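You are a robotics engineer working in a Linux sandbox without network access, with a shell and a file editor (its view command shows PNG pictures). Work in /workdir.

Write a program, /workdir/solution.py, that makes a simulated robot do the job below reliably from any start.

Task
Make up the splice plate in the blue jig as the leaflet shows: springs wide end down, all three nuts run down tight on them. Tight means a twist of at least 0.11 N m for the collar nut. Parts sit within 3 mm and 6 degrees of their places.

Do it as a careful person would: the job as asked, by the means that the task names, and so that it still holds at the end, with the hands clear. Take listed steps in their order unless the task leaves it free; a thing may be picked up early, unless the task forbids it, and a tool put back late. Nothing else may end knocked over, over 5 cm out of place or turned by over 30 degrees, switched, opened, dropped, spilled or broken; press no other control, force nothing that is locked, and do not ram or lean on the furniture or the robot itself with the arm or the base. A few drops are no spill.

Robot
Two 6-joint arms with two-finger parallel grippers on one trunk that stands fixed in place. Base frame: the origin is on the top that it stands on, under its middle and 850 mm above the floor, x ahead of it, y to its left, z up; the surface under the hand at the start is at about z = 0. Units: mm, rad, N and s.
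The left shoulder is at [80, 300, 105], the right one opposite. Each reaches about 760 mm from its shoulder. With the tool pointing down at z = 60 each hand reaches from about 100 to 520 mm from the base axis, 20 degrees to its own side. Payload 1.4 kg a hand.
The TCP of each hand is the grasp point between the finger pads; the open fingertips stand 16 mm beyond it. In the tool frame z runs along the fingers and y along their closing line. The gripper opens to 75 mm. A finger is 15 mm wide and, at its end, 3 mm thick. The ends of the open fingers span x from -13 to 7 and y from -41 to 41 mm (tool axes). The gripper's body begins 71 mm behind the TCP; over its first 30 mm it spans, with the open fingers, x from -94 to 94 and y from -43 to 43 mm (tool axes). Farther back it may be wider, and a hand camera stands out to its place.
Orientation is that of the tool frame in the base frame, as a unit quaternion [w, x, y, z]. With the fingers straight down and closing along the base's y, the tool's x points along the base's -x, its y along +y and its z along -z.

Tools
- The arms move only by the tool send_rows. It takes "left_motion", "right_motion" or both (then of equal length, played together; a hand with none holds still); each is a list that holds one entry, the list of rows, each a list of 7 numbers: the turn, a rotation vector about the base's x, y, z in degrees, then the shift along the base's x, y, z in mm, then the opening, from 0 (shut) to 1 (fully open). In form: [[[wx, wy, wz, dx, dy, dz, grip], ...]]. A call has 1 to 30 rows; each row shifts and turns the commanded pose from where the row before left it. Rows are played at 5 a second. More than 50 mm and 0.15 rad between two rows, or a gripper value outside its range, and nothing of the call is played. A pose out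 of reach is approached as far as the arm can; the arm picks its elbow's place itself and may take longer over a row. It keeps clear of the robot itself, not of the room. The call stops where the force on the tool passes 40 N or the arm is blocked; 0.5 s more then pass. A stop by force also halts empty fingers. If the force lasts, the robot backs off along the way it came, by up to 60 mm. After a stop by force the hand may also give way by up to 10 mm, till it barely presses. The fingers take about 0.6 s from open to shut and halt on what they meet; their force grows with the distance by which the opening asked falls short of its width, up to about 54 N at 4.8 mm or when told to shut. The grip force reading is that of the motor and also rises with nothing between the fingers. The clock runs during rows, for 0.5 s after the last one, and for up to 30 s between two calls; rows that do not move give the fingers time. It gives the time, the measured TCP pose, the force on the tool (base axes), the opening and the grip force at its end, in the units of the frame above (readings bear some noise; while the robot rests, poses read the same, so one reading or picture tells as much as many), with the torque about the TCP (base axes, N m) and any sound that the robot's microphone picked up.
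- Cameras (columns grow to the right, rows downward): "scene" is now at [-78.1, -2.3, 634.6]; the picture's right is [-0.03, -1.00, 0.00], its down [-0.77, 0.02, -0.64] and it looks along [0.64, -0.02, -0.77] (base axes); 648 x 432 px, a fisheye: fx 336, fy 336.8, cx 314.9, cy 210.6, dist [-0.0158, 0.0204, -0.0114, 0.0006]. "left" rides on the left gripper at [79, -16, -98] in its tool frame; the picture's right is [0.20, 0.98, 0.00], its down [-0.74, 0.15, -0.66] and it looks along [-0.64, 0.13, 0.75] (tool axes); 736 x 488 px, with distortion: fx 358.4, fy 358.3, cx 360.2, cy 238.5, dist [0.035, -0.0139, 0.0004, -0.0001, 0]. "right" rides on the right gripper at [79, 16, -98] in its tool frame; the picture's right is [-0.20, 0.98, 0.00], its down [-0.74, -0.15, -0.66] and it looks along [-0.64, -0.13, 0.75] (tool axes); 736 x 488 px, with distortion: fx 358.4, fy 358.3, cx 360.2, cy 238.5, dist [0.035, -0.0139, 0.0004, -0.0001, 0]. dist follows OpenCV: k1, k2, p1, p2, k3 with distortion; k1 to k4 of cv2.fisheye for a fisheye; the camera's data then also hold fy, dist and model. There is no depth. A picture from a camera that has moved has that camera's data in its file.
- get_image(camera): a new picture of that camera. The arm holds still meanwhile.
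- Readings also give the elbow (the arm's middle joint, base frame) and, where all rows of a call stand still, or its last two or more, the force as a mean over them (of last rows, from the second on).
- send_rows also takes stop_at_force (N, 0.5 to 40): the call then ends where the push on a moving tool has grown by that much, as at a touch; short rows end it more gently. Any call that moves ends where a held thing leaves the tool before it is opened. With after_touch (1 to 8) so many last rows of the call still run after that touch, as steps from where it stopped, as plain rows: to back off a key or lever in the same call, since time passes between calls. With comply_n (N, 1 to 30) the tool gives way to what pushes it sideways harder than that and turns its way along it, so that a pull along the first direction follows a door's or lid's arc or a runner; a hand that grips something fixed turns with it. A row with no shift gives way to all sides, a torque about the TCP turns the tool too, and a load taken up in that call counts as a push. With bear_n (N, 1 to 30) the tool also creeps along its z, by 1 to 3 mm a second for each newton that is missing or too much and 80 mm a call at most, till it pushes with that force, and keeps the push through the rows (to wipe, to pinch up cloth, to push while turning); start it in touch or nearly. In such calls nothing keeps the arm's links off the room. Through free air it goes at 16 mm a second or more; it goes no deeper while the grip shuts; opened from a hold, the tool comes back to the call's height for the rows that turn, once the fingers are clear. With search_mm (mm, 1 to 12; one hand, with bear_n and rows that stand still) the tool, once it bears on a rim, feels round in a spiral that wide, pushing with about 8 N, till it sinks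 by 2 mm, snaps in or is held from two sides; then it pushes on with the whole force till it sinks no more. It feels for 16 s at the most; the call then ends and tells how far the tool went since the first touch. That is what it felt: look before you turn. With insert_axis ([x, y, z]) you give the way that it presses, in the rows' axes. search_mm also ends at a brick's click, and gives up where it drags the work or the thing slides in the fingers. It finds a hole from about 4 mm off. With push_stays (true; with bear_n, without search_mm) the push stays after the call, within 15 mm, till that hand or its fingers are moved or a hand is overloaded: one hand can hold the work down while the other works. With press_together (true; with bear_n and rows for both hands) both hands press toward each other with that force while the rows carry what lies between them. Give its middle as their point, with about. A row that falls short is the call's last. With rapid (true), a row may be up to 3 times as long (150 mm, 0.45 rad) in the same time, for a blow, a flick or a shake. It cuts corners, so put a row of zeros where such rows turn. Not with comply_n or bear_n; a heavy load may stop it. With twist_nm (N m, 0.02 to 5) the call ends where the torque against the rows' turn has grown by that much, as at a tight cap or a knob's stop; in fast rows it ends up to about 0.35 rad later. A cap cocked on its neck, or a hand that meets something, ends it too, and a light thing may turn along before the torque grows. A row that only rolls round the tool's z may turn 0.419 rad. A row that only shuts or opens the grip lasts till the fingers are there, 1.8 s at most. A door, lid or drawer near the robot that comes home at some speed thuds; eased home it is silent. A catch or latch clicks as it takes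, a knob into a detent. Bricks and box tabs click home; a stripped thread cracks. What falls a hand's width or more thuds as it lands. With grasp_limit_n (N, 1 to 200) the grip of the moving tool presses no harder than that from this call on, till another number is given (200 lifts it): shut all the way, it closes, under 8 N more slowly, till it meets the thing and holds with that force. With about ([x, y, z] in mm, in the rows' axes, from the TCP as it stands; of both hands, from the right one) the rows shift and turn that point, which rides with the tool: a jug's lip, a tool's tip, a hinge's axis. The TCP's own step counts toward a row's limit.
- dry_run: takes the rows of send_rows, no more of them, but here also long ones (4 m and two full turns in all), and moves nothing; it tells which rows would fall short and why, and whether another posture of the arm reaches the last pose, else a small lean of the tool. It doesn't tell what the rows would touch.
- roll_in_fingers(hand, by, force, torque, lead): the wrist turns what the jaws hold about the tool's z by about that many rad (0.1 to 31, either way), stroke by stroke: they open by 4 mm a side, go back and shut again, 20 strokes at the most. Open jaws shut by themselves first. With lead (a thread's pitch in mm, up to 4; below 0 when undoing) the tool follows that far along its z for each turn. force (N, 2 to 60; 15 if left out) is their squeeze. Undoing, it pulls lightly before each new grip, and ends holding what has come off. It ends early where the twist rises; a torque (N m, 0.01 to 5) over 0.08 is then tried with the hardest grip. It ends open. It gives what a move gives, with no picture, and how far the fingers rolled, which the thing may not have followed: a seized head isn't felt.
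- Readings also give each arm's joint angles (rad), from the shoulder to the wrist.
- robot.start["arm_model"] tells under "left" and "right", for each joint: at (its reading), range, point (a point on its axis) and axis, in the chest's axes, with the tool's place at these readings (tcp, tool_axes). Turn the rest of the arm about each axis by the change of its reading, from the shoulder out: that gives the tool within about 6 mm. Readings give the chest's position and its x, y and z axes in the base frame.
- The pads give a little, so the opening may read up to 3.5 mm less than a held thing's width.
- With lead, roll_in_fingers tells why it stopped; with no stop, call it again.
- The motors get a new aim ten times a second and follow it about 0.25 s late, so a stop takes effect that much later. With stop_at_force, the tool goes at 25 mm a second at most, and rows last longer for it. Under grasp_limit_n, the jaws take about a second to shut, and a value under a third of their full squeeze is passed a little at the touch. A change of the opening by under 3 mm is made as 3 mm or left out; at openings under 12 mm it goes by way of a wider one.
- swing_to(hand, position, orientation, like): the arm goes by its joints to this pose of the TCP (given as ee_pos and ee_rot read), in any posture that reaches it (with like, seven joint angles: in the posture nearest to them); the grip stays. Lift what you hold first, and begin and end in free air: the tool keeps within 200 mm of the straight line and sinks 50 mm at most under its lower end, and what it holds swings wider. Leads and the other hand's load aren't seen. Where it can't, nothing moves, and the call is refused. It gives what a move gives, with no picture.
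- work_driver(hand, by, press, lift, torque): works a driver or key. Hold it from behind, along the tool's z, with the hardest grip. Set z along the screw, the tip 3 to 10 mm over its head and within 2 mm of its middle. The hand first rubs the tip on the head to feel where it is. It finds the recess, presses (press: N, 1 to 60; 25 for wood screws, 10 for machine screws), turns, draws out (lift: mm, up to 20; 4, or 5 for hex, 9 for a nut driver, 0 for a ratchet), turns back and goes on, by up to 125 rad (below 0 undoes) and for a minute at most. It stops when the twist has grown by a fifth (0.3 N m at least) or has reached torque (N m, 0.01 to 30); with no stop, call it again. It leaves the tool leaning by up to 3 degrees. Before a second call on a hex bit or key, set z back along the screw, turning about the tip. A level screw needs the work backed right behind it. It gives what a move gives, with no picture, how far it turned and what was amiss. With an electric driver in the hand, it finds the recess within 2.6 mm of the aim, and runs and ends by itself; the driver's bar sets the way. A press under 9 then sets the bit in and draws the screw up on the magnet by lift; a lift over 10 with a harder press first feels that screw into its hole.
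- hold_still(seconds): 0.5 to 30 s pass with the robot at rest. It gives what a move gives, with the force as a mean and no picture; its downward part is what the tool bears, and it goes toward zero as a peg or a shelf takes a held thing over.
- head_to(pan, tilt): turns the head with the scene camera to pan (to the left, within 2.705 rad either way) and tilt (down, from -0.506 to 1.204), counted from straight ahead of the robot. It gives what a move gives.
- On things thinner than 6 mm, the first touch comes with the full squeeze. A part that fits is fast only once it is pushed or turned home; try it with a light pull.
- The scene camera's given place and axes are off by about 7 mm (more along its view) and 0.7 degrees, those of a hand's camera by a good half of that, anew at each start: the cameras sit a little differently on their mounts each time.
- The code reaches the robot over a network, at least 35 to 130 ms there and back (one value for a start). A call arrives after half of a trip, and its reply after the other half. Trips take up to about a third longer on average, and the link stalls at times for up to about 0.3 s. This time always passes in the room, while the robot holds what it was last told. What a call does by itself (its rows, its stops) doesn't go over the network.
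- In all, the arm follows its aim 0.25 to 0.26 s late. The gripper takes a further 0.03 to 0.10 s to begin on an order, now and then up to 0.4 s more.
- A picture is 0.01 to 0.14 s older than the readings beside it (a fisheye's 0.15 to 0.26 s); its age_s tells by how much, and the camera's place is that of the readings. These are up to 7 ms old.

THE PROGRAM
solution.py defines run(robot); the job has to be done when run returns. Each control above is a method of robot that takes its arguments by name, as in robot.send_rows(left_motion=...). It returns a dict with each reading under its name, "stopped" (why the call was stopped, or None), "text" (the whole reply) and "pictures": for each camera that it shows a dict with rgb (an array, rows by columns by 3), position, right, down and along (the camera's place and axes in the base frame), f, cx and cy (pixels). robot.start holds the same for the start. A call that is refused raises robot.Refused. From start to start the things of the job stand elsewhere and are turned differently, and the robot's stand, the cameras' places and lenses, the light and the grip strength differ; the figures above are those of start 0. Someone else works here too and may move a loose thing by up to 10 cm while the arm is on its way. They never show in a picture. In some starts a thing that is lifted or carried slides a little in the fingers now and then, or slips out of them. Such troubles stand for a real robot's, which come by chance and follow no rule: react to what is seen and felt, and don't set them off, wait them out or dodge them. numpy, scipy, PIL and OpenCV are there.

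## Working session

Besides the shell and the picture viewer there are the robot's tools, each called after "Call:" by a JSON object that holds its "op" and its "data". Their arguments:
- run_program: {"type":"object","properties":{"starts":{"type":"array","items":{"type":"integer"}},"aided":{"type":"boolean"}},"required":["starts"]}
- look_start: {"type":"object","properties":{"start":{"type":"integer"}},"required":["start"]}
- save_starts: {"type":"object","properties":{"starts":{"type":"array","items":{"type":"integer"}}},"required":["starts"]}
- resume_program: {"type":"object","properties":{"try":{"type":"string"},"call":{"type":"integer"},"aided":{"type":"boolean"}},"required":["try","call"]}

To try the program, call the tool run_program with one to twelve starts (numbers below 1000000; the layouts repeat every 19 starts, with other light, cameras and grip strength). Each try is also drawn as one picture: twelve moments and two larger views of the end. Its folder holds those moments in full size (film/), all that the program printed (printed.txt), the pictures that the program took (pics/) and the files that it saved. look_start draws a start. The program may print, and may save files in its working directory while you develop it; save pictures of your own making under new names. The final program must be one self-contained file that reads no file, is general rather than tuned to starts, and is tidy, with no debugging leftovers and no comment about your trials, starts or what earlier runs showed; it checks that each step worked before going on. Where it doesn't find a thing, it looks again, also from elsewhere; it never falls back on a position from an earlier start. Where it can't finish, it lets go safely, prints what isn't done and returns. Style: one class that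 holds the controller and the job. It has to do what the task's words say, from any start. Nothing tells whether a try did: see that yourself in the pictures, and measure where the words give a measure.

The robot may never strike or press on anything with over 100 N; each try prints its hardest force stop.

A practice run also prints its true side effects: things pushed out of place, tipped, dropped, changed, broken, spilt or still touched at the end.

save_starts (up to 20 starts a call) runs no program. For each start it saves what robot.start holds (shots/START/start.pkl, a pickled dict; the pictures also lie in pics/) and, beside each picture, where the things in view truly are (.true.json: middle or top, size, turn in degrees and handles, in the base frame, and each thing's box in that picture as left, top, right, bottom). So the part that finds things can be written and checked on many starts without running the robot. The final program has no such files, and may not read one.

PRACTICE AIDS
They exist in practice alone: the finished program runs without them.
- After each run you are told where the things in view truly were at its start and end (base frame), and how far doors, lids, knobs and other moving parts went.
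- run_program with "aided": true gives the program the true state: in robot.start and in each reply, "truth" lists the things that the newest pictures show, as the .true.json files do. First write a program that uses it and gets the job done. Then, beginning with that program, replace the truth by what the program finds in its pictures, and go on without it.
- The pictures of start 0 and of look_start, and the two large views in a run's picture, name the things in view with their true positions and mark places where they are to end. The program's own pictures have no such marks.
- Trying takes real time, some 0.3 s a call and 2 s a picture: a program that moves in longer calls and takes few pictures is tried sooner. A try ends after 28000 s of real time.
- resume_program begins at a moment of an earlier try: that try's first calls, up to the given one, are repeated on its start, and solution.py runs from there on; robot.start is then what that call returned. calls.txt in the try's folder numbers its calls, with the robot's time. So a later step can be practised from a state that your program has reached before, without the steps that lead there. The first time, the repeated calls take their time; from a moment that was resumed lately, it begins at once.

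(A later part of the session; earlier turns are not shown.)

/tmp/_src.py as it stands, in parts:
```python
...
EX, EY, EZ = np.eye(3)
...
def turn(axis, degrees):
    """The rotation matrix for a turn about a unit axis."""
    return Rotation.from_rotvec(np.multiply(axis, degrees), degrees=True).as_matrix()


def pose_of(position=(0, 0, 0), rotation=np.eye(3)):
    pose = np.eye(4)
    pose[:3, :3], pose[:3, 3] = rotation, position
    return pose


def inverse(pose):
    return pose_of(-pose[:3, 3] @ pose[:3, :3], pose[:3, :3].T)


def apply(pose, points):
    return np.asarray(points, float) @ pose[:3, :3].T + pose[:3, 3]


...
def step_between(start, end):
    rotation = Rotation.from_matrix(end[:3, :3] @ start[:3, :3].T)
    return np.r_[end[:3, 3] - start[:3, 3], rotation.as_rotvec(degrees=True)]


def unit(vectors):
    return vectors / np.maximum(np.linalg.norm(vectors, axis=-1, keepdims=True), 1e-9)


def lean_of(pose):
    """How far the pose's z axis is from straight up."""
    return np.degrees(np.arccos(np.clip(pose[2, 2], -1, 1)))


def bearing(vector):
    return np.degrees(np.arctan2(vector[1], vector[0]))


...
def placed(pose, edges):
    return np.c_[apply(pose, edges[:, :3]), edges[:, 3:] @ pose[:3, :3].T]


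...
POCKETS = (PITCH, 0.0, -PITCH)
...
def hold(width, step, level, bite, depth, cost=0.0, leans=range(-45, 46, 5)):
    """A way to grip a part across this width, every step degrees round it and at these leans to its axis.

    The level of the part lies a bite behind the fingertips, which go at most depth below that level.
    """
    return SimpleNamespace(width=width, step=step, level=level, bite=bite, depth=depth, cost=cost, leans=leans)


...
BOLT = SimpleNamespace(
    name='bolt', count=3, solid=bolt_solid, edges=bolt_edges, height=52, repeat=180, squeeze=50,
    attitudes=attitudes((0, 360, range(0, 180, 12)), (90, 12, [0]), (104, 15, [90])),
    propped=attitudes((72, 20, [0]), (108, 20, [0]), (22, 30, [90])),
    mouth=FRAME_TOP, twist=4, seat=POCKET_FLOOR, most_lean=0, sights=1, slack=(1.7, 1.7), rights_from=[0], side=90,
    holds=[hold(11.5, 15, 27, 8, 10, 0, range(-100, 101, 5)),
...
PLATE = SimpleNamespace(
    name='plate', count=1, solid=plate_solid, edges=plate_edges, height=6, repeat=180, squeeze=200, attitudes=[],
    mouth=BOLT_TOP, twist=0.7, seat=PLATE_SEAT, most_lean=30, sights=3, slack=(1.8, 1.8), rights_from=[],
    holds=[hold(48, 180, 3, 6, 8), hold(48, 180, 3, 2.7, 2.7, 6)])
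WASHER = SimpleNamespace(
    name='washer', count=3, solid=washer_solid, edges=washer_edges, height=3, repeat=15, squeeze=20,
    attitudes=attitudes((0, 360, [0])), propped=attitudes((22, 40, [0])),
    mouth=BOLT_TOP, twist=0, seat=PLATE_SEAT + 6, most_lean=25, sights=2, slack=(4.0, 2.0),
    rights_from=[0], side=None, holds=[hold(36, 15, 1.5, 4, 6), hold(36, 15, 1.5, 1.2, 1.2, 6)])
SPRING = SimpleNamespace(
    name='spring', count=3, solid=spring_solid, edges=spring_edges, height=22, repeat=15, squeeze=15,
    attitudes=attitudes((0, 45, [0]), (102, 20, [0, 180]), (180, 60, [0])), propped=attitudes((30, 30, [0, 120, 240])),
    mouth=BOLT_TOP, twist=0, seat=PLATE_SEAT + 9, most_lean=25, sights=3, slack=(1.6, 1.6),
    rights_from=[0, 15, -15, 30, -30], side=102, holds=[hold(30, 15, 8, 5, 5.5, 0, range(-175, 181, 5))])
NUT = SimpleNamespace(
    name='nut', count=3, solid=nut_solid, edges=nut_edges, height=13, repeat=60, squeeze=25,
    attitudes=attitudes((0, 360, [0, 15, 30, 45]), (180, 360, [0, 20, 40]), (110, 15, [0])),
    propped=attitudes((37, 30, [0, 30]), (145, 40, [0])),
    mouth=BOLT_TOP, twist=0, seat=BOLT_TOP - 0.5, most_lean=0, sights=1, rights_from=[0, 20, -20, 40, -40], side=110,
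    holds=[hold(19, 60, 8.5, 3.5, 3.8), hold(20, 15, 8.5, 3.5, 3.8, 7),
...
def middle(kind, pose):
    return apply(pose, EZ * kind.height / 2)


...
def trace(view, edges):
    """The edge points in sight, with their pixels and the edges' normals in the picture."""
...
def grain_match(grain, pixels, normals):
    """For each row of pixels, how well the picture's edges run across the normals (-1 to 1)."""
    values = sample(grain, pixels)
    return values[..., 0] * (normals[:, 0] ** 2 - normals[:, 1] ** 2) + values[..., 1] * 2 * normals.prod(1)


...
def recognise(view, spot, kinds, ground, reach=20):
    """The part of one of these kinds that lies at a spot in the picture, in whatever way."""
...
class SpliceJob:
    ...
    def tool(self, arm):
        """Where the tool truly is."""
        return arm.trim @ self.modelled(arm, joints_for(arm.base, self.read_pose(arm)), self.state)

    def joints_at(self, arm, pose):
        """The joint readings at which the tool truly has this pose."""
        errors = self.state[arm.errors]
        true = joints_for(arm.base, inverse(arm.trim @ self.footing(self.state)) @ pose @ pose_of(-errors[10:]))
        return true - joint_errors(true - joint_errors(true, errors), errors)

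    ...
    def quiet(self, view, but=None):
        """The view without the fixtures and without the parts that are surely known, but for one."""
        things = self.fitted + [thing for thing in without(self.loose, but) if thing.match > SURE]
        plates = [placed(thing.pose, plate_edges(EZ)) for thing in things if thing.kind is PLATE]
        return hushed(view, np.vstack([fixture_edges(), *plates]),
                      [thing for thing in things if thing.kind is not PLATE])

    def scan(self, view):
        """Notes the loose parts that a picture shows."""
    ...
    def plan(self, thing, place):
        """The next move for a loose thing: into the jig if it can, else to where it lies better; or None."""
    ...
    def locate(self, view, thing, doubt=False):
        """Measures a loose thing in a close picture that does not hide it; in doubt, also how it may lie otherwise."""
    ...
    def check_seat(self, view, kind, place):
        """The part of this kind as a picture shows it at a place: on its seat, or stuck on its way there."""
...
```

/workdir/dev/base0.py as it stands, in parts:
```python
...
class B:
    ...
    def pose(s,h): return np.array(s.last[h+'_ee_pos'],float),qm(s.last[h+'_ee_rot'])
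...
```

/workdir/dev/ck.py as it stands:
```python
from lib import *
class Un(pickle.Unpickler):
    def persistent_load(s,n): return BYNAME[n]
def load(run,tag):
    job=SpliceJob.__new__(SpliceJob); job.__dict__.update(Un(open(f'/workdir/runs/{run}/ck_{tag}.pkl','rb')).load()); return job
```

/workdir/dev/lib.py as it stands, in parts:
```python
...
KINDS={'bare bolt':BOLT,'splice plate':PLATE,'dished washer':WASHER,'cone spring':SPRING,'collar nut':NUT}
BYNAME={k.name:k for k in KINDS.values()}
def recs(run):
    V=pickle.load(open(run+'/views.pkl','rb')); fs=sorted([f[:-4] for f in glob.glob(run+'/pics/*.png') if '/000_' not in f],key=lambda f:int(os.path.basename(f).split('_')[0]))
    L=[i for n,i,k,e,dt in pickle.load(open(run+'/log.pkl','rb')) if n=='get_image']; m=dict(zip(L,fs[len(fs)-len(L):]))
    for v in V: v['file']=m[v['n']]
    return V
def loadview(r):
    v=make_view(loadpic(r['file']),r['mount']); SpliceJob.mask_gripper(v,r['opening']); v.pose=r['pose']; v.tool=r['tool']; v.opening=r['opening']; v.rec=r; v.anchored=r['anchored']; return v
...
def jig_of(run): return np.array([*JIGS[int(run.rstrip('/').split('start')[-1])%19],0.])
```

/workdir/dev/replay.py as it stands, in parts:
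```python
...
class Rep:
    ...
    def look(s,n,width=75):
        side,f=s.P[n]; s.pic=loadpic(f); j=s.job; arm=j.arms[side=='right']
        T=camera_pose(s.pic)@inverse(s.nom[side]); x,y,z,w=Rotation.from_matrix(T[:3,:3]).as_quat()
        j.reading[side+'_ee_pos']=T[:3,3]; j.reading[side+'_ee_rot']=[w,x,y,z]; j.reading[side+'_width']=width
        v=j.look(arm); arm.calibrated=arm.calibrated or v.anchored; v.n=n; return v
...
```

View /workdir/v/a.png

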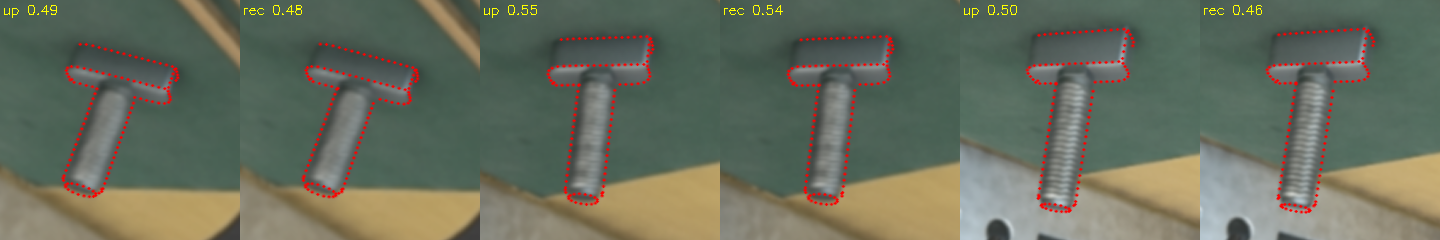

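```bash
cd /workdir/dev; export OMP_NUM_THREADS=1 OPENBLAS_NUM_THREADS=1; cat > t138c.py <<'E'
from replay import *
import time
R=Rep('019_start138'); j=R.job; V={}
for n in R.P:
    V[n]=R.look(n,75 if n<55 else 30)
    if n in(32,35,38,41,44,47,50,53): j.scan(V[n])
j.loose=[t for t in j.loose if t.kind is not BOLT]
j.fitted=[SimpleNamespace(kind=BOLT,place=p,pose=pose_of((0,p,26),turn(EZ,90))) for p in (100,0)]
arm=j.arms[0]; print('trim',step_between(j.tool(arm),inverse(arm.trim)@j.tool(arm)))
for p in ((161,327),(163,328),(165,329.5),(168,332),(172,335),(178,340),(185,345)):
    up=SimpleNamespace(kind=BOLT,pose=pose_of((*p,12),turn(EZ,-27)),match=.41,failures=0); L=j.loose; j.loose=L+[up]
    t0=time.time(); m=j.plan(up,-100.)
    print(p,m and (m.grip.lean,m.grip.hold.level,m.grip.give,round(m.grip.taking,1),np.degrees(j.joints_at(arm,up.pose@m.grip.pose)).round()),'%.1f s'%(time.time()-t0)); j.loose=L
up=SimpleNamespace(kind=BOLT,pose=pose_of((163,328,12),turn(EZ,-27)),match=.54,failures=0); j.loose.append(up)
j.locate(V[178],up,doubt=True); print(up.match,middle(BOLT,up.pose),lean_of(up.pose),bearing(up.pose[:3,0]))
for dx in (-3,0,3,6):
  for dy in (-3,0,3):
    b=recognise(j.quiet(V[178],up),np.array([163+dx,328+dy,38.]),[BOLT],j.ground,16); print('%.2f'%b.match,middle(BOLT,b.pose).round(),round(lean_of(b.pose)),end=' | ')
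E
python t138c.py
```

```text
trim [ 0.11 -0.39 -0.56 -0.14  0.36 -0.23]
(161, 327) (50, 41, 0.0, np.float64(4.1), array([58., 56., 33., 28., 19., 19.])) 1.0 s
(163, 328) (50, 41, 0.0, np.float64(4.5), array([58., 57., 31., 29., 19., 19.])) 1.0 s
(165, 329.5) (50, 41, 0.0, np.float64(5.9), array([58., 58., 30., 30., 19., 19.])) 0.9 s
(168, 332) (50, 41, 0.0, np.float64(8.5), array([58., 60., 27., 31., 19., 19.])) 0.9 s
(172, 335) (55, 41, 0.0, np.float64(5.5), array([59., 56., 38., 19., 21., 17.])) 1.0 s
(178, 340) (55, 41, 0.0, np.float64(4.8), array([55., 54., 40., 15.,  6.,  6.])) 1.0 s
(185, 345) (55, 41, 0.0, np.float64(7.0), array([55., 57., 35., 17.,  6.,  6.])) 1.0 s
0.54 [165.22 329.4   37.05] 0.29052293742828667 152.41665302554497
0.46 [164. 328.  38.] 0 | 0.46 [164. 328.  38.] 0 | 0.46 [164. 328.  38.] 0 | 0.46 [164. 328.  38.] 0 | 0.46 [164. 328.  38.] 0 | 0.46 [164. 328.  38.] 0 | 0.46 [164. 328.  38.] 0 | 0.46 [164. 328.  38.] 0 | 0.46 [164. 328.  38.] 0 | 0.46 [164. 328.  38.] 0 | 0.46 [164. 328.  38.] 0 | 0.46 [164. 328.  38.] 0 | 
```

```bash
cd /workdir/dev; export OMP_NUM_THREADS=1 OPENBLAS_NUM_THREADS=1; cat > pres.py <<'E'
from ck import *
import random
turns=np.linspace(0.8,4.1,120); r=np.interp(turns,[0,4.78],[14.85,10.45]); z=np.interp(turns,[0.72,4.06],[1.1,21.2]); a=2*np.pi*turns
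WIRE=np.c_[r*np.cos(a),r*np.sin(a),z,-np.sin(a),np.cos(a),0*a]
def coil(v,pose):
    e=placed(pose,WIRE); eye=v.pose[:3,3]; e=e[((e[:,:2]-pose[:2,3])@unit((eye-pose[:3,3])[:2]))>-2]
    _,px,nn=trace(v,e)
    if len(px)<8: return 0
    return grain_match(v.soft_grain,px[None],nn).mean()
out=[]; random.seed(1)
for run in sorted(glob.glob('/workdir/runs/01[678]_start*'))[int(sys.argv[1])::2]:
    try: job=load(os.path.basename(run),'bolt100'); V=recs(run)
    except Exception as e: continue
    J=jig_of(run); C=[]
    for r_ in V:
        if r_['tag'] not in('inspect_point','check_set') or r_['held']: continue
        F=[(BYNAME[k],p) for k,p in r_['fitted']]
        for place in POCKETS:
            tgt=np.array([0,place,50.]); l=apply(inverse(r_['pose']),tgt)
            if np.linalg.norm(l)>235 or abs(l[0]/l[2])>.35: continue
            here=[k for k,p in F if abs(p[1,3]-place)<10 or k is PLATE]
            T=[KINDS[t['name']] for t in r_['truth'] if t['name'] in KINDS and np.hypot(*(t['centre']-J-tgt)[:2])<8]
            have=lambda k: any(k is x for x in here+T)
            top=[k for k in (BOLT,WASHER,SPRING,NUT) if have(k)]; n=len(top)
            if n==1 and not have(PLATE): C.append((r_,place,BOLT,1)); continue
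            if n: C.append((r_,place,top[-1],1))
            if n<4: C.append((r_,place,(BOLT,WASHER,SPRING,NUT)[n],0))
    random.shuffle(C); cnt=Counter()
    for r_,place,k,pos in C:
        if cnt[k.name,pos]>=(5 if k is SPRING else 2) or (k is BOLT and pos): continue
        cnt[k.name,pos]+=1
        v=loadview(r_); v.arm=job.arms[r_['side']=='right']; job.fitted=[SimpleNamespace(kind=BYNAME[kk],pose=p,place=round(p[1,3],-2)) for kk,p in r_['fitted']]
        s=job.check_seat(v,k,place)
        out.append((k.name,pos,s.match,coil(v,s.pose) if s.kind is SPRING else 0,os.path.basename(run),r_['n'],place))
pickle.dump(out,open(f'pres{sys.argv[1]}.pkl','wb'))
E
time (python pres.py 0 & python pres.py 1; wait); python - <<'E'
import pickle,numpy as np
np.set_printoptions(precision=2,suppress=True)
O=pickle.load(open('pres0.pkl','rb'))+pickle.load(open('pres1.pkl','rb'))
for k in('bolt','washer','spring','nut'):
    for p in(0,1):
        A=np.array([o[2:4] for o in O if o[0]==k and o[1]==p])
        if len(A): print(k,p,len(A),np.percentile(A[:,0],[0,2,10,50,90,98,100]),np.percentile(A[:,1],[0,2,10,50,90,98,100]) if k=='spring' else '')
E
```

```text
bolt 0 56 [0.   0.   0.   0.43 0.55 0.57 0.58] 
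washer 0 49 [0.   0.   0.   0.08 0.17 0.25 0.3 ] 
washer 1 72 [0.   0.   0.   0.6  0.78 0.81 0.82] 
spring 0 180 [0.   0.   0.   0.38 0.49 0.52 0.56] [-0.07  0.    0.    0.18  0.26  0.3   0.35]
spring 1 175 [0.   0.   0.   0.67 0.75 0.81 0.84] [0.   0.   0.   0.62 0.69 0.72 0.76]
nut 0 70 [0.   0.   0.   0.35 0.44 0.47 0.57] 
nut 1 56 [-0.03  0.    0.    0.    0.03  0.63  0.65] 
real	0m38.188s
user	1m9.126s
sys	0m1.970s
```

```bash
cd /workdir; ls; wc -l src/*.py
```

```text
dev
pics
runs
shots
solution.py
src
start0
v
    83 src/10_geometry.py
   202 src/20_shapes.py
   192 src/25_parts.py
   247 src/30_vision.py
   176 src/35_recognise.py
    74 src/40_arm.py
   144 src/50_job.py
    93 src/55_motion.py
   222 src/60_plan.py
   166 src/65_moves.py
   107 src/70_measure.py
   209 src/75_handle.py
    75 src/80_nuts.py
   141 src/85_job.py
  2131 total
```

```bash
cd /workdir/src; cat 85_job.py 80_nuts.py
```

```text
    # ----------------------------------------------------------------------------------- the job

    def fitted_at(self, kind, place):
        return next((thing for thing in self.fitted if thing.kind is kind and thing.place == place), None)

    def undone(self):
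        """The leaflet's steps that remain, in their order."""
        return [step for step in STEPS if not self.fitted_at(*step)]

    def leeway(self, kind, place):
        """How much more than its slack a part may lie aside: a little more each time it has been set right."""
        return 0.3 * self.touch_ups[kind.name, place]

    def next_part(self, kind, place):
        """The loose part to go on with: one that is at the place already, else the most promising."""
        def candidates():
            return [thing for thing in self.loose if thing.kind is kind]

        def away(thing):
            return np.linalg.norm(thing.pose[:2, 3] - (0, place)) > 25

        lost_at = self.lost_at.pop(kind.name, None)
        if lost_at is not None:
            if np.linalg.norm(lost_at[:2] - (0, place)) < 60:
                seen = self.inspect_place(kind, place)
                if seen.match > FAIR:
                    self.loose.append(seen)
            self.unseen = dict.fromkeys(SWINGS, LOOKOUTS[np.linalg.norm(LOOKOUTS - lost_at, axis=1).argsort()])
            self.search([kind], FAIR, near=lost_at)
        if not any(promising(thing) for thing in candidates()):
            self.search([kind], FAINT)
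        if not candidates():
            raise RuntimeError(f'no {kind.name} was found')
        return min(candidates(), key=lambda thing: (away(thing), thing.failures, thing.match < FAIR, -thing.pose[1, 3]))

    def bring(self, thing, place):
        """Sets a loose thing in at its place and returns it; or only lays it down better, and returns None."""
        thing.failures += 1
        kind, move = thing.kind, self.approach(thing, place)
        arm, entered = move.grip.arm, has_entered(thing, place)
        self.take(thing, move.grip)
        if not move.direct:
            arm.held.failures = min(0, arm.held.failures - 2)
            self.lift(arm)
            self.lay_down(arm, move.goals_for)
            return None
        if not entered:
            self.lift(arm)
            self.enter(arm, place)
        if kind is NUT:
            return self.run_down(arm, place)
        (self.lower_ring if kind in RINGS else self.lower)(arm, place)
        return self.check_set(arm, self.let_go(arm), place)

    def attempt(self, kind, place):
        """Moves one part of a kind toward its place; tells whether it now sits there."""
        thing = self.next_part(kind, place)
        if not sits(thing, place, self.leeway(kind, place)):
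            self.touch_ups[kind.name, place] += has_entered(thing, place)
            thing = (self.centre if kind in RINGS and is_down(thing, place) else self.bring)(thing, place)
            if not thing or (kind is not NUT and not sits(thing, place, self.leeway(kind, place))):
                return False
        thing.place = place
        self.loose = [other for other in self.loose if not clash(thing, other)]
        self.fitted.append(thing)
        return True

    def still_sits(self, kind, place):
        """Looks whether a fitted part has been pushed aside since; if so, it counts as loose again."""
        if (kind.name, place) not in self.reviewed:
            seen = self.inspect_place(kind, place)
            if seen.match > FAIR and not sits(seen, place, self.leeway(kind, place) + 0.4):
                self.fitted, self.reviewed = without(self.fitted, self.fitted_at(kind, place)), set()
                self.loose.append(seen)
                return False
            self.reviewed.add((kind.name, place))
        return True

    def recover(self, place):
        """After trouble, sets down what a hand still holds and draws the hands up."""
        self.reviewed, self.turning = set(), None
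        for arm in self.arms:
            if arm.held:
                kind = arm.held.kind
                self.glide(arm, self.lifted(arm, self.tool(arm)), 8)
                spots = [] if kind is PLATE else self.relay_spots(SimpleNamespace(kind=kind, pose=arm.held.home), place)
                self.lay_down(arm, partial(self.lay_goals, kind, tilts=kind.rights_from, spots=spots))
            elif not arm.parked and self.tool(arm)[2, 3] < TRAVEL_HEIGHT + 10:
                self.withdraw(arm, 12 if arm.grip == 0 else 0)

    def fit(self, kind, place):
        """Gets one part to its place in spite of troubles, unless a part below it has to be set right first."""
        below = [(PLATE, 0.0), (WASHER, place)] if kind is SPRING else [(SPRING, place)] if kind is NUT else []
        trouble, self.tried, self.unseen = None, [], dict.fromkeys(SWINGS, LOOKOUTS)
        for _ in range(20):
            try:
                if trouble:
                    self.recover(place)
                trouble = None
                if not all(self.still_sits(*step) for step in below) or self.attempt(kind, place):
                    return
            except self.troubles as error:
                trouble = error
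        raise RuntimeError(trouble or f'the {kind.name} does not come to sit at its place')

    def stand_clear(self):
        """Leaves both hands empty and away from the work."""
        with suppress(*self.troubles):
            self.recover(0.0)
        for arm in self.arms:
            with suppress(*self.troubles):
                if arm.held:
                    self.advance(arm, shifted(self.tool(arm), -EZ * self.tool(arm)[2, 3]))
                    self.let_go(arm)
                self.park(arm)

    def work(self):
        """Does the whole job, and says how it ended."""
        try:
            self.find_jig()
            for arm in self.arms:
                self.calibrate(arm)
            if not self.working():
                raise RuntimeError('neither hand camera finds the jig')
            self.search(PARTS, FAIR, swings=[0])
            for _ in range(3 * len(STEPS)):
                if self.undone():
                    self.fit(*self.undone()[0])
        except self.troubles as error:
            print(f'Stopped, as {error}.')
        self.stand_clear()
        undone = Counter(kind.name for kind, _ in self.undone())
        if undone:
            print('Not fitted:', ', '.join(f'{count} x {name}' for name, count in undone.items()))
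        else:
            print('The splice plate is made up and its three nuts are tight.')


def run(robot):
    SpliceJob(robot).work()

    # ------------------------------------------------------------------------- running nuts down

    def stroke_limits(self, arm, place):
        """The highest and the lowest yaw of the tool between which the arm can turn a nut at a place."""
        spot = np.array([0, place, BOLT_TOP + 15])
        yaws = bearing(spot - self.base_of(arm)) + np.arange(-140, 141, 2)
        runs = groupby(yaws, lambda yaw: self.strain(arm, pose_of(spot, pointing(yaw))) < np.inf)
        longest = max((list(run) for free, run in runs if free), key=len)
        return longest[-1] - 2, longest[0] + 2

    @staticmethod
    def check_nut(view, nut, place):
        """Measures a nut on its bolt."""
        poses = [pose_of((0, place, nut.pose[2, 3] + rise), rotation)
                 for rotation, rise in product(NUT.attitudes[0], (-1.5, 1.5))]
        fit = best_fit(view, NUT, poses, shift_grid(2.5, 0.7), (1, 1, 2, 0.7, 0.7, 15))
        if fit.match < FAINT:
            raise RuntimeError('the nut is no longer on its bolt')
        nut.pose = shifted(fit.pose, EZ * (nut.pose[2, 3] - fit.pose[2, 3]) / 3)

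    def regrip(self, arm, nut, place, yaw, highest, squeeze):
        """Opens the fingers, goes back from a yaw as far as the arm can, and grips the nut's flats at a new yaw."""
        def over(heading):
            flats = NUT.holds[0]
            return pose_of(apply(nut.pose, EZ * flats.level) + EZ * (FINGER_TIP - flats.bite + 1), pointing(heading))

        def on_flats(heading):
            return min(highest, heading - wrapped(heading - bearing(nut.pose[:3, 0]), NUT.repeat))

        self.set_opening(arm, 36)
        self.settle(arm, over(yaw), 2.5, 2)
        start = on_flats(highest - 18)
        self.roll(arm, over(yaw), start - yaw, 16)
        self.check_nut(self.look(arm), nut, place)
        start = on_flats(start)
        for _ in range(2):
            self.settle(arm, over(start), 1.0, 3)
            self.set_opening(arm, 0, grasp_limit_n=squeeze)
            excess = self.opening(arm) - NUT.holds[0].width
            if abs(excess) < 3.5:
                return start
            # The fingers have met the flange below the flats, or the bolt above them.
            nut.pose = shifted(nut.pose, EZ * 2.5 * np.sign(excess))
            self.set_opening(arm, 36)
        raise RuntimeError('the fingers closed badly on the nut')

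    def run_down(self, arm, place):
        """Screws the held nut down, stroke by stroke, until it is down and resists a slow turn as well."""
        def yaw_near(expected):
            return expected + wrapped(bearing(-self.tool(arm)[:3, 0]) - expected)

        highest, lowest_yaw = self.stroke_limits(arm, place)
        held, arm.held, self.turning = arm.held, None, place
        nut = SimpleNamespace(kind=NUT, pose=self.tool(arm) @ held.pose)
        self.lost_at[NUT.name] = nut.pose[:3, 3]
        yaw, run, stalls = yaw_near((highest + lowest_yaw) / 2), 0.0, 0
        for stroke in range(24):
            degrees = max(lowest_yaw - yaw, -60 if stalls else -360)
            sink = -degrees / 360 * THREAD_LEAD + (1.5 if 0 < run < 700 else 0)
            ran = self.roll(arm, self.tool(arm), degrees, 4 if stalls else 16, sink, twist_nm=TIGHT)
            if stroke == 0 and nut.pose[2, 3] > BOLT_TOP - 4:
                # A nut may wander on the bolt's tip before it catches the thread; it is steered back.
                self.look(arm)
                aside = (self.fitted_at(BOLT, place).pose - self.tool(arm) @ held.pose)[:3, 3] * [1, 1, 0]
                self.settle(arm, shifted(self.tool(arm), aside), 1.2, 3)
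            turned, stalls = yaw_near(yaw + degrees / 2) - yaw, 0 if ran else stalls + 1
            nut.pose, run = nudged(nut.pose, np.r_[0, 0, turned / 360 * THREAD_LEAD, 0, 0, turned]), run - turned
            low = run > 1500 or nut.pose[2, 3] < NUT_DOWN + 3
            if stalls >= 2 and low:
                self.withdraw(arm)
                del self.lost_at[NUT.name]
                return nut
            yaw = self.regrip(arm, nut, place, yaw + turned, highest, 40 if stalls or low else 15)
        raise RuntimeError('the nut does not run down')
```

```bash
cd /workdir/src; cat 75_handle.py
```

```text
    # ---------------------------------------------------------------------------------- handling

    def approach(self, thing, place):
        """Brings a hand over a loose thing and measures it; returns the move that is planned for it."""
        glances = 0
        for visit in range(5):
            before = thing.pose
            move = (visit or thing.failures < 2 or has_entered(thing, place)) and self.plan(thing, place)
            if move:
                arm = move.grip.arm
                arm.grip = min(1.0, move.grip.opening / FULL_OPENING)
                self.travel(arm, backed(before @ move.grip.pose, APPROACH))
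                view = self.look(arm)
            elif glances < 2:
                glances += 1
                view = self.inspect_point(middle(thing.kind, before), 210, SWINGS[(thing.failures + glances + 1) % 3])
            else:
                break
            if view:
                self.locate(view, thing, doubt=True)
            if move and self.follow(thing, before, move.grip):
                return move
        raise RuntimeError(f'the {thing.kind.name} cannot be gripped where it lies')

    def follow(self, thing, before, grip):
        """Carries a grip over to a thing's new measure; tells whether that is near enough for the grip to do."""
        repeat = thing.kind.repeat if thing.kind.repeat > 15 and lean_of(before) < 60 else 2
        goal = max((thing.pose @ pose_of(rotation=turn(EZ, own)) for own in range(0, 360, repeat)),
                   key=lambda pose: np.sum(pose[:3, :3] * before[:3, :3])) @ grip.pose
        step, grip.pose = step_between(before @ grip.pose, goal), inverse(thing.pose) @ goal
        return (np.linalg.norm(step[:3]) < 14 and np.linalg.norm(step[3:]) < 12
                and self.awkwardness(grip.arm, goal, grip.opening, thing, grip.give + 2) < np.inf)

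    def hover(self, kind, grip, goal):
        """Brings the open fingers just over a part that they are to grip at a pose, and takes a picture there."""
        self.glide(grip.arm, backed(goal, kind.height - grip.hold.level + grip.hold.bite + 6), 8, rest=1)
        return self.look(grip.arm)

    def close_on(self, kind, grip, goal, within):
        """Feels the open fingers down to within that many mm of a pose, and shuts them on a part."""
        # A part that lies flat is gripped with the fingertips just off what it lies on, which they feel for.
        arm, beyond = grip.arm, 3.5 if grip.hold.bite < 3 else 0.0
        short = self.advance(arm, backed(goal, -beyond), goal[:3, 2], beyond + 2.5 if beyond else None, 4 + beyond)
        if short > 8:
            raise RuntimeError(f'the fingers met something on their way to the {kind.name}')
        if beyond:
            self.ease_off(arm)
        elif short < 1:
            self.settle(arm, goal, within, 3)
        self.set_opening(arm, 0, grasp_limit_n=kind.squeeze)
        if abs(self.opening(arm) - grip.hold.width) > 3.5:
            raise RuntimeError(f'the fingers closed badly on the {kind.name}')

    def take(self, thing, grip):
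        """Takes hold of a loose thing that the hand is over."""
        arm, kind, before = grip.arm, thing.kind, thing.pose
        self.locate(self.hover(kind, grip, before @ grip.pose), thing)
        self.tried.append(pose_of(middle(kind, thing.pose) - middle(kind, before)) @ before @ grip.pose)
        self.close_on(kind, grip, self.tried[-1], 1.5)
        held, yaw = inverse(self.tool(arm)) @ thing.pose, bearing(thing.pose[:3, 0])
        held[1, 3] -= apply(held, EZ * grip.hold.level)[1]
        arm.held = SimpleNamespace(kind=kind, pose=held, width=self.opening(arm), home=thing.pose, free_push=np.inf,
                                   facing=turn(EZ, yaw - wrapped(yaw - 90, kind.repeat)), failures=thing.failures)
        self.loose, self.tried = without(self.loose, thing), self.tried[:-1]

    def ease_off(self, arm):
        """Raises the tool until it has just left what it pressed on."""
        start = self.tool(arm)[2, 3]
        for _ in range(6):
            if self.tool(arm)[2, 3] < start + 0.4:
                self.play(arm, [np.r_[0, 0, 0.6, 0, 0, 0]])

    def lift(self, arm, height=30.0):
        self.glide(arm, self.eased(arm, shifted(self.tool(arm), EZ * height)), 6)

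    def withdraw(self, arm, wider=14.0):
        """Opens the fingers and draws the hand back along them."""
        self.set_opening(arm, self.opening(arm) + wider)
        self.glide(arm, backed(self.tool(arm), 25), 6)
        self.glide(arm, self.eased(arm, backed(self.tool(arm), APPROACH - 25)), 10, rest=1)

    def let_go(self, arm):
        """Leaves the held thing where it is, among the loose ones, and returns it."""
        thing, arm.held = arm.held, None
        thing.pose, thing.match = self.tool(arm) @ thing.pose, 1.0
        self.loose.append(thing)
        self.withdraw(arm)
        return thing

    def lay_down(self, arm, goals_for):
        """Sets the held part down at the best of the poses that suit its grip, else where it came from."""
        self.check_load(self.look(arm))
        goals = goals_for(SimpleNamespace(arm=arm, pose=inverse(arm.held.pose)))
        _, goal = self.best_goal(arm, arm.held, arm.held.pose, goals, self.opening(arm) + 12, give=4.0)
        goal = arm.held.home if goal is None else goal
        self.travel(arm, shifted(goal, EZ * 40) @ inverse(arm.held.pose))
        self.check_load(self.look(arm))
        for _ in range(3):
            if self.advance(arm, shifted(goal, EZ * -12) @ inverse(arm.held.pose), free=26) < 18:
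                break
        thing = self.let_go(arm)
        self.locate(self.look(arm), thing, doubt=True)

    @staticmethod
    def over(arm, spot, height):
        """The tool's pose that holds its part upright over a spot, with its underside at a height."""
        return pose_of((*spot, height), arm.held.facing) @ inverse(arm.held.pose)

    def underside(self, arm):
        return (self.tool(arm) @ arm.held.pose)[2, 3]

    def wriggle(self, arm):
        """Presses the held part lightly, and circles and twists it, so that it slips off a rim that it sticks on."""
        start, share = self.underside(arm), np.linspace(0, 1, 25)
        swell, angle, zero = np.sin(np.pi * share), 4 * np.pi * share, np.zeros(25)
        path = np.c_[2.8 * swell * np.cos(angle), 2.8 * swell * np.sin(angle), -PRESS * np.minimum(1, 5 * share),
                     zero, zero, arm.held.kind.twist * swell * np.sin(1.5 * angle)]
        self.play(arm, [*np.diff(path, axis=0), STILL])
        self.play(arm, [np.r_[0, 0, 0.8 * max(0.0, PRESS + self.underside(arm) - start), 0, 0, 0]])

    def enter(self, arm, place):
        """Brings the held part over its place and feels it into the pocket or onto the bolt."""
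        kind, spot = arm.held.kind, (0, place)
        _, seat = self.best_goal(arm, arm.held, arm.held.pose, self.seats(kind, place), self.opening(arm) + 12)
        if seat is None:
            raise RuntimeError(f'the {kind.name} lies awkwardly in the fingers')
        arm.held.facing = seat[:3, :3]
        self.travel(arm, self.over(arm, spot, kind.mouth + 32))
        view = self.look(arm)
        self.check_load(view)
        if kind not in (BOLT, PLATE):
            spot = self.check_bolt(view, place)
        for aim in np.add(spot, ((0, 0), (0, 0), (1.5, 0), (-1.5, 0), (0, 1.5), (0, -1.5))):
            self.advance(arm, self.over(arm, aim, kind.mouth + 7), free=3)
            self.check_load(self.look(arm))
            arm.held.free_push = self.push(arm, -EZ)
            inside = self.over(arm, aim, kind.mouth - 6)
            if self.advance(arm, inside, gate=7.5, press=kind is NUT) > 2 and kind is not NUT:
                self.wriggle(arm)
                self.advance(arm, inside, gate=np.inf, least=arm.held.free_push)
            if self.underside(arm) < entry_height(kind):
                return
            self.glide(arm, self.over(arm, aim, kind.mouth + 16), 6)
        raise RuntimeError(f'the {kind.name} does not enter its place')

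    def lower(self, arm, place):
        """Brings a bolt or the plate that has entered its place down on the middle of its seat."""
        kind, spot = arm.held.kind, (0, place)
        if kind is PLATE:
            self.advance(arm, self.over(arm, spot, kind.seat + 7), gate=np.inf, free=3)
            self.check_load(self.look(arm))
            self.settle(arm, self.over(arm, spot, max(self.underside(arm), kind.seat + 4)), 0.6, 4)
        for allowance in (3, 4.5, 4.5):
            self.advance(arm, self.over(arm, spot, kind.seat - 10), gate=np.inf, least=arm.held.free_push + TOUCH)
            aside, _, height = (self.tool(arm) @ arm.held.pose)[:3, 3]
            if abs(aside) > 3.5:
                break
            if height < kind.seat + allowance:
                if kind is BOLT:
                    self.settle(arm, self.over(arm, spot, height + 0.5), 0.6, 4)
                return
            self.wriggle(arm)
        raise RuntimeError(f'the {kind.name} does not go down to its seat')

    def lower_ring(self, arm, place):
        """Brings a ring down its bolt. It and the fingertips stay off the parts below, lest they drag them."""
        def above_seat(clearance):
            tips = apply(self.tool(arm), hand_points(round(self.opening(arm))))[:, 2].min()
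            return self.over(arm, (0, place), kind.seat + clearance + max(0.0, self.underside(arm) - tips + 2))

        kind = arm.held.kind
        self.advance(arm, above_seat(5), free=3, least=arm.held.free_push)
        if self.check_load(self.look(arm)) < TRACE or lean_of(self.tool(arm) @ arm.held.pose) > 12:
            raise RuntimeError(f'the {kind.name} has swung in the fingers')
        goal = above_seat(2)
        if self.advance(arm, goal, free=3) > 5:
            raise RuntimeError(f'the {kind.name} does not go down to its seat')
        self.settle(arm, goal, 0.5, 4)

    def check_set(self, arm, thing, place):
        """Measures how a part that the hand has just let go of lies at its place."""
        seen = self.inspect_place(thing.kind, place, self.look(arm))
        if seen.match < FAINT:
            self.forget(thing)
            raise RuntimeError(f'the {thing.kind.name} has not stayed at its place')
        thing.pose = seen.pose
        return thing

    def centre(self, ring, place):
        """Pinches a ring that lies beside the middle of its seat, so that the fingers push it there."""
        kind, line = ring.kind, EY[:2] if ring.kind is WASHER else unit(ring.pose[:2, 3] - (0, place))
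        home = SimpleNamespace(kind=kind, pose=pose_of((0, place, kind.seat)))
        self.loose, self.lost_at[kind.name] = without(self.loose, ring), ring.pose[:3, 3]
        grips = [grip for grip in self.grips(home, kind.most_lean)
                 if grip.hold is kind.holds[-1] and abs(grip.pose[:2, 1] @ line) > 0.95]
        move = self.best_move(home, grips, lambda _: self.seats(kind, place))
        if not move:
            raise RuntimeError(f'the {kind.name} cannot be gripped at its place')
        arm, goal = move.grip.arm, home.pose @ move.grip.pose
        arm.grip = move.grip.opening / FULL_OPENING
        self.travel(arm, backed(goal, APPROACH))
        self.look(arm)
        self.hover(kind, move.grip, goal)
        self.close_on(kind, move.grip, goal, 0.5)
        self.withdraw(arm)
        self.loose.append(ring)
        del self.lost_at[kind.name]
        return self.check_set(arm, ring, place)
```

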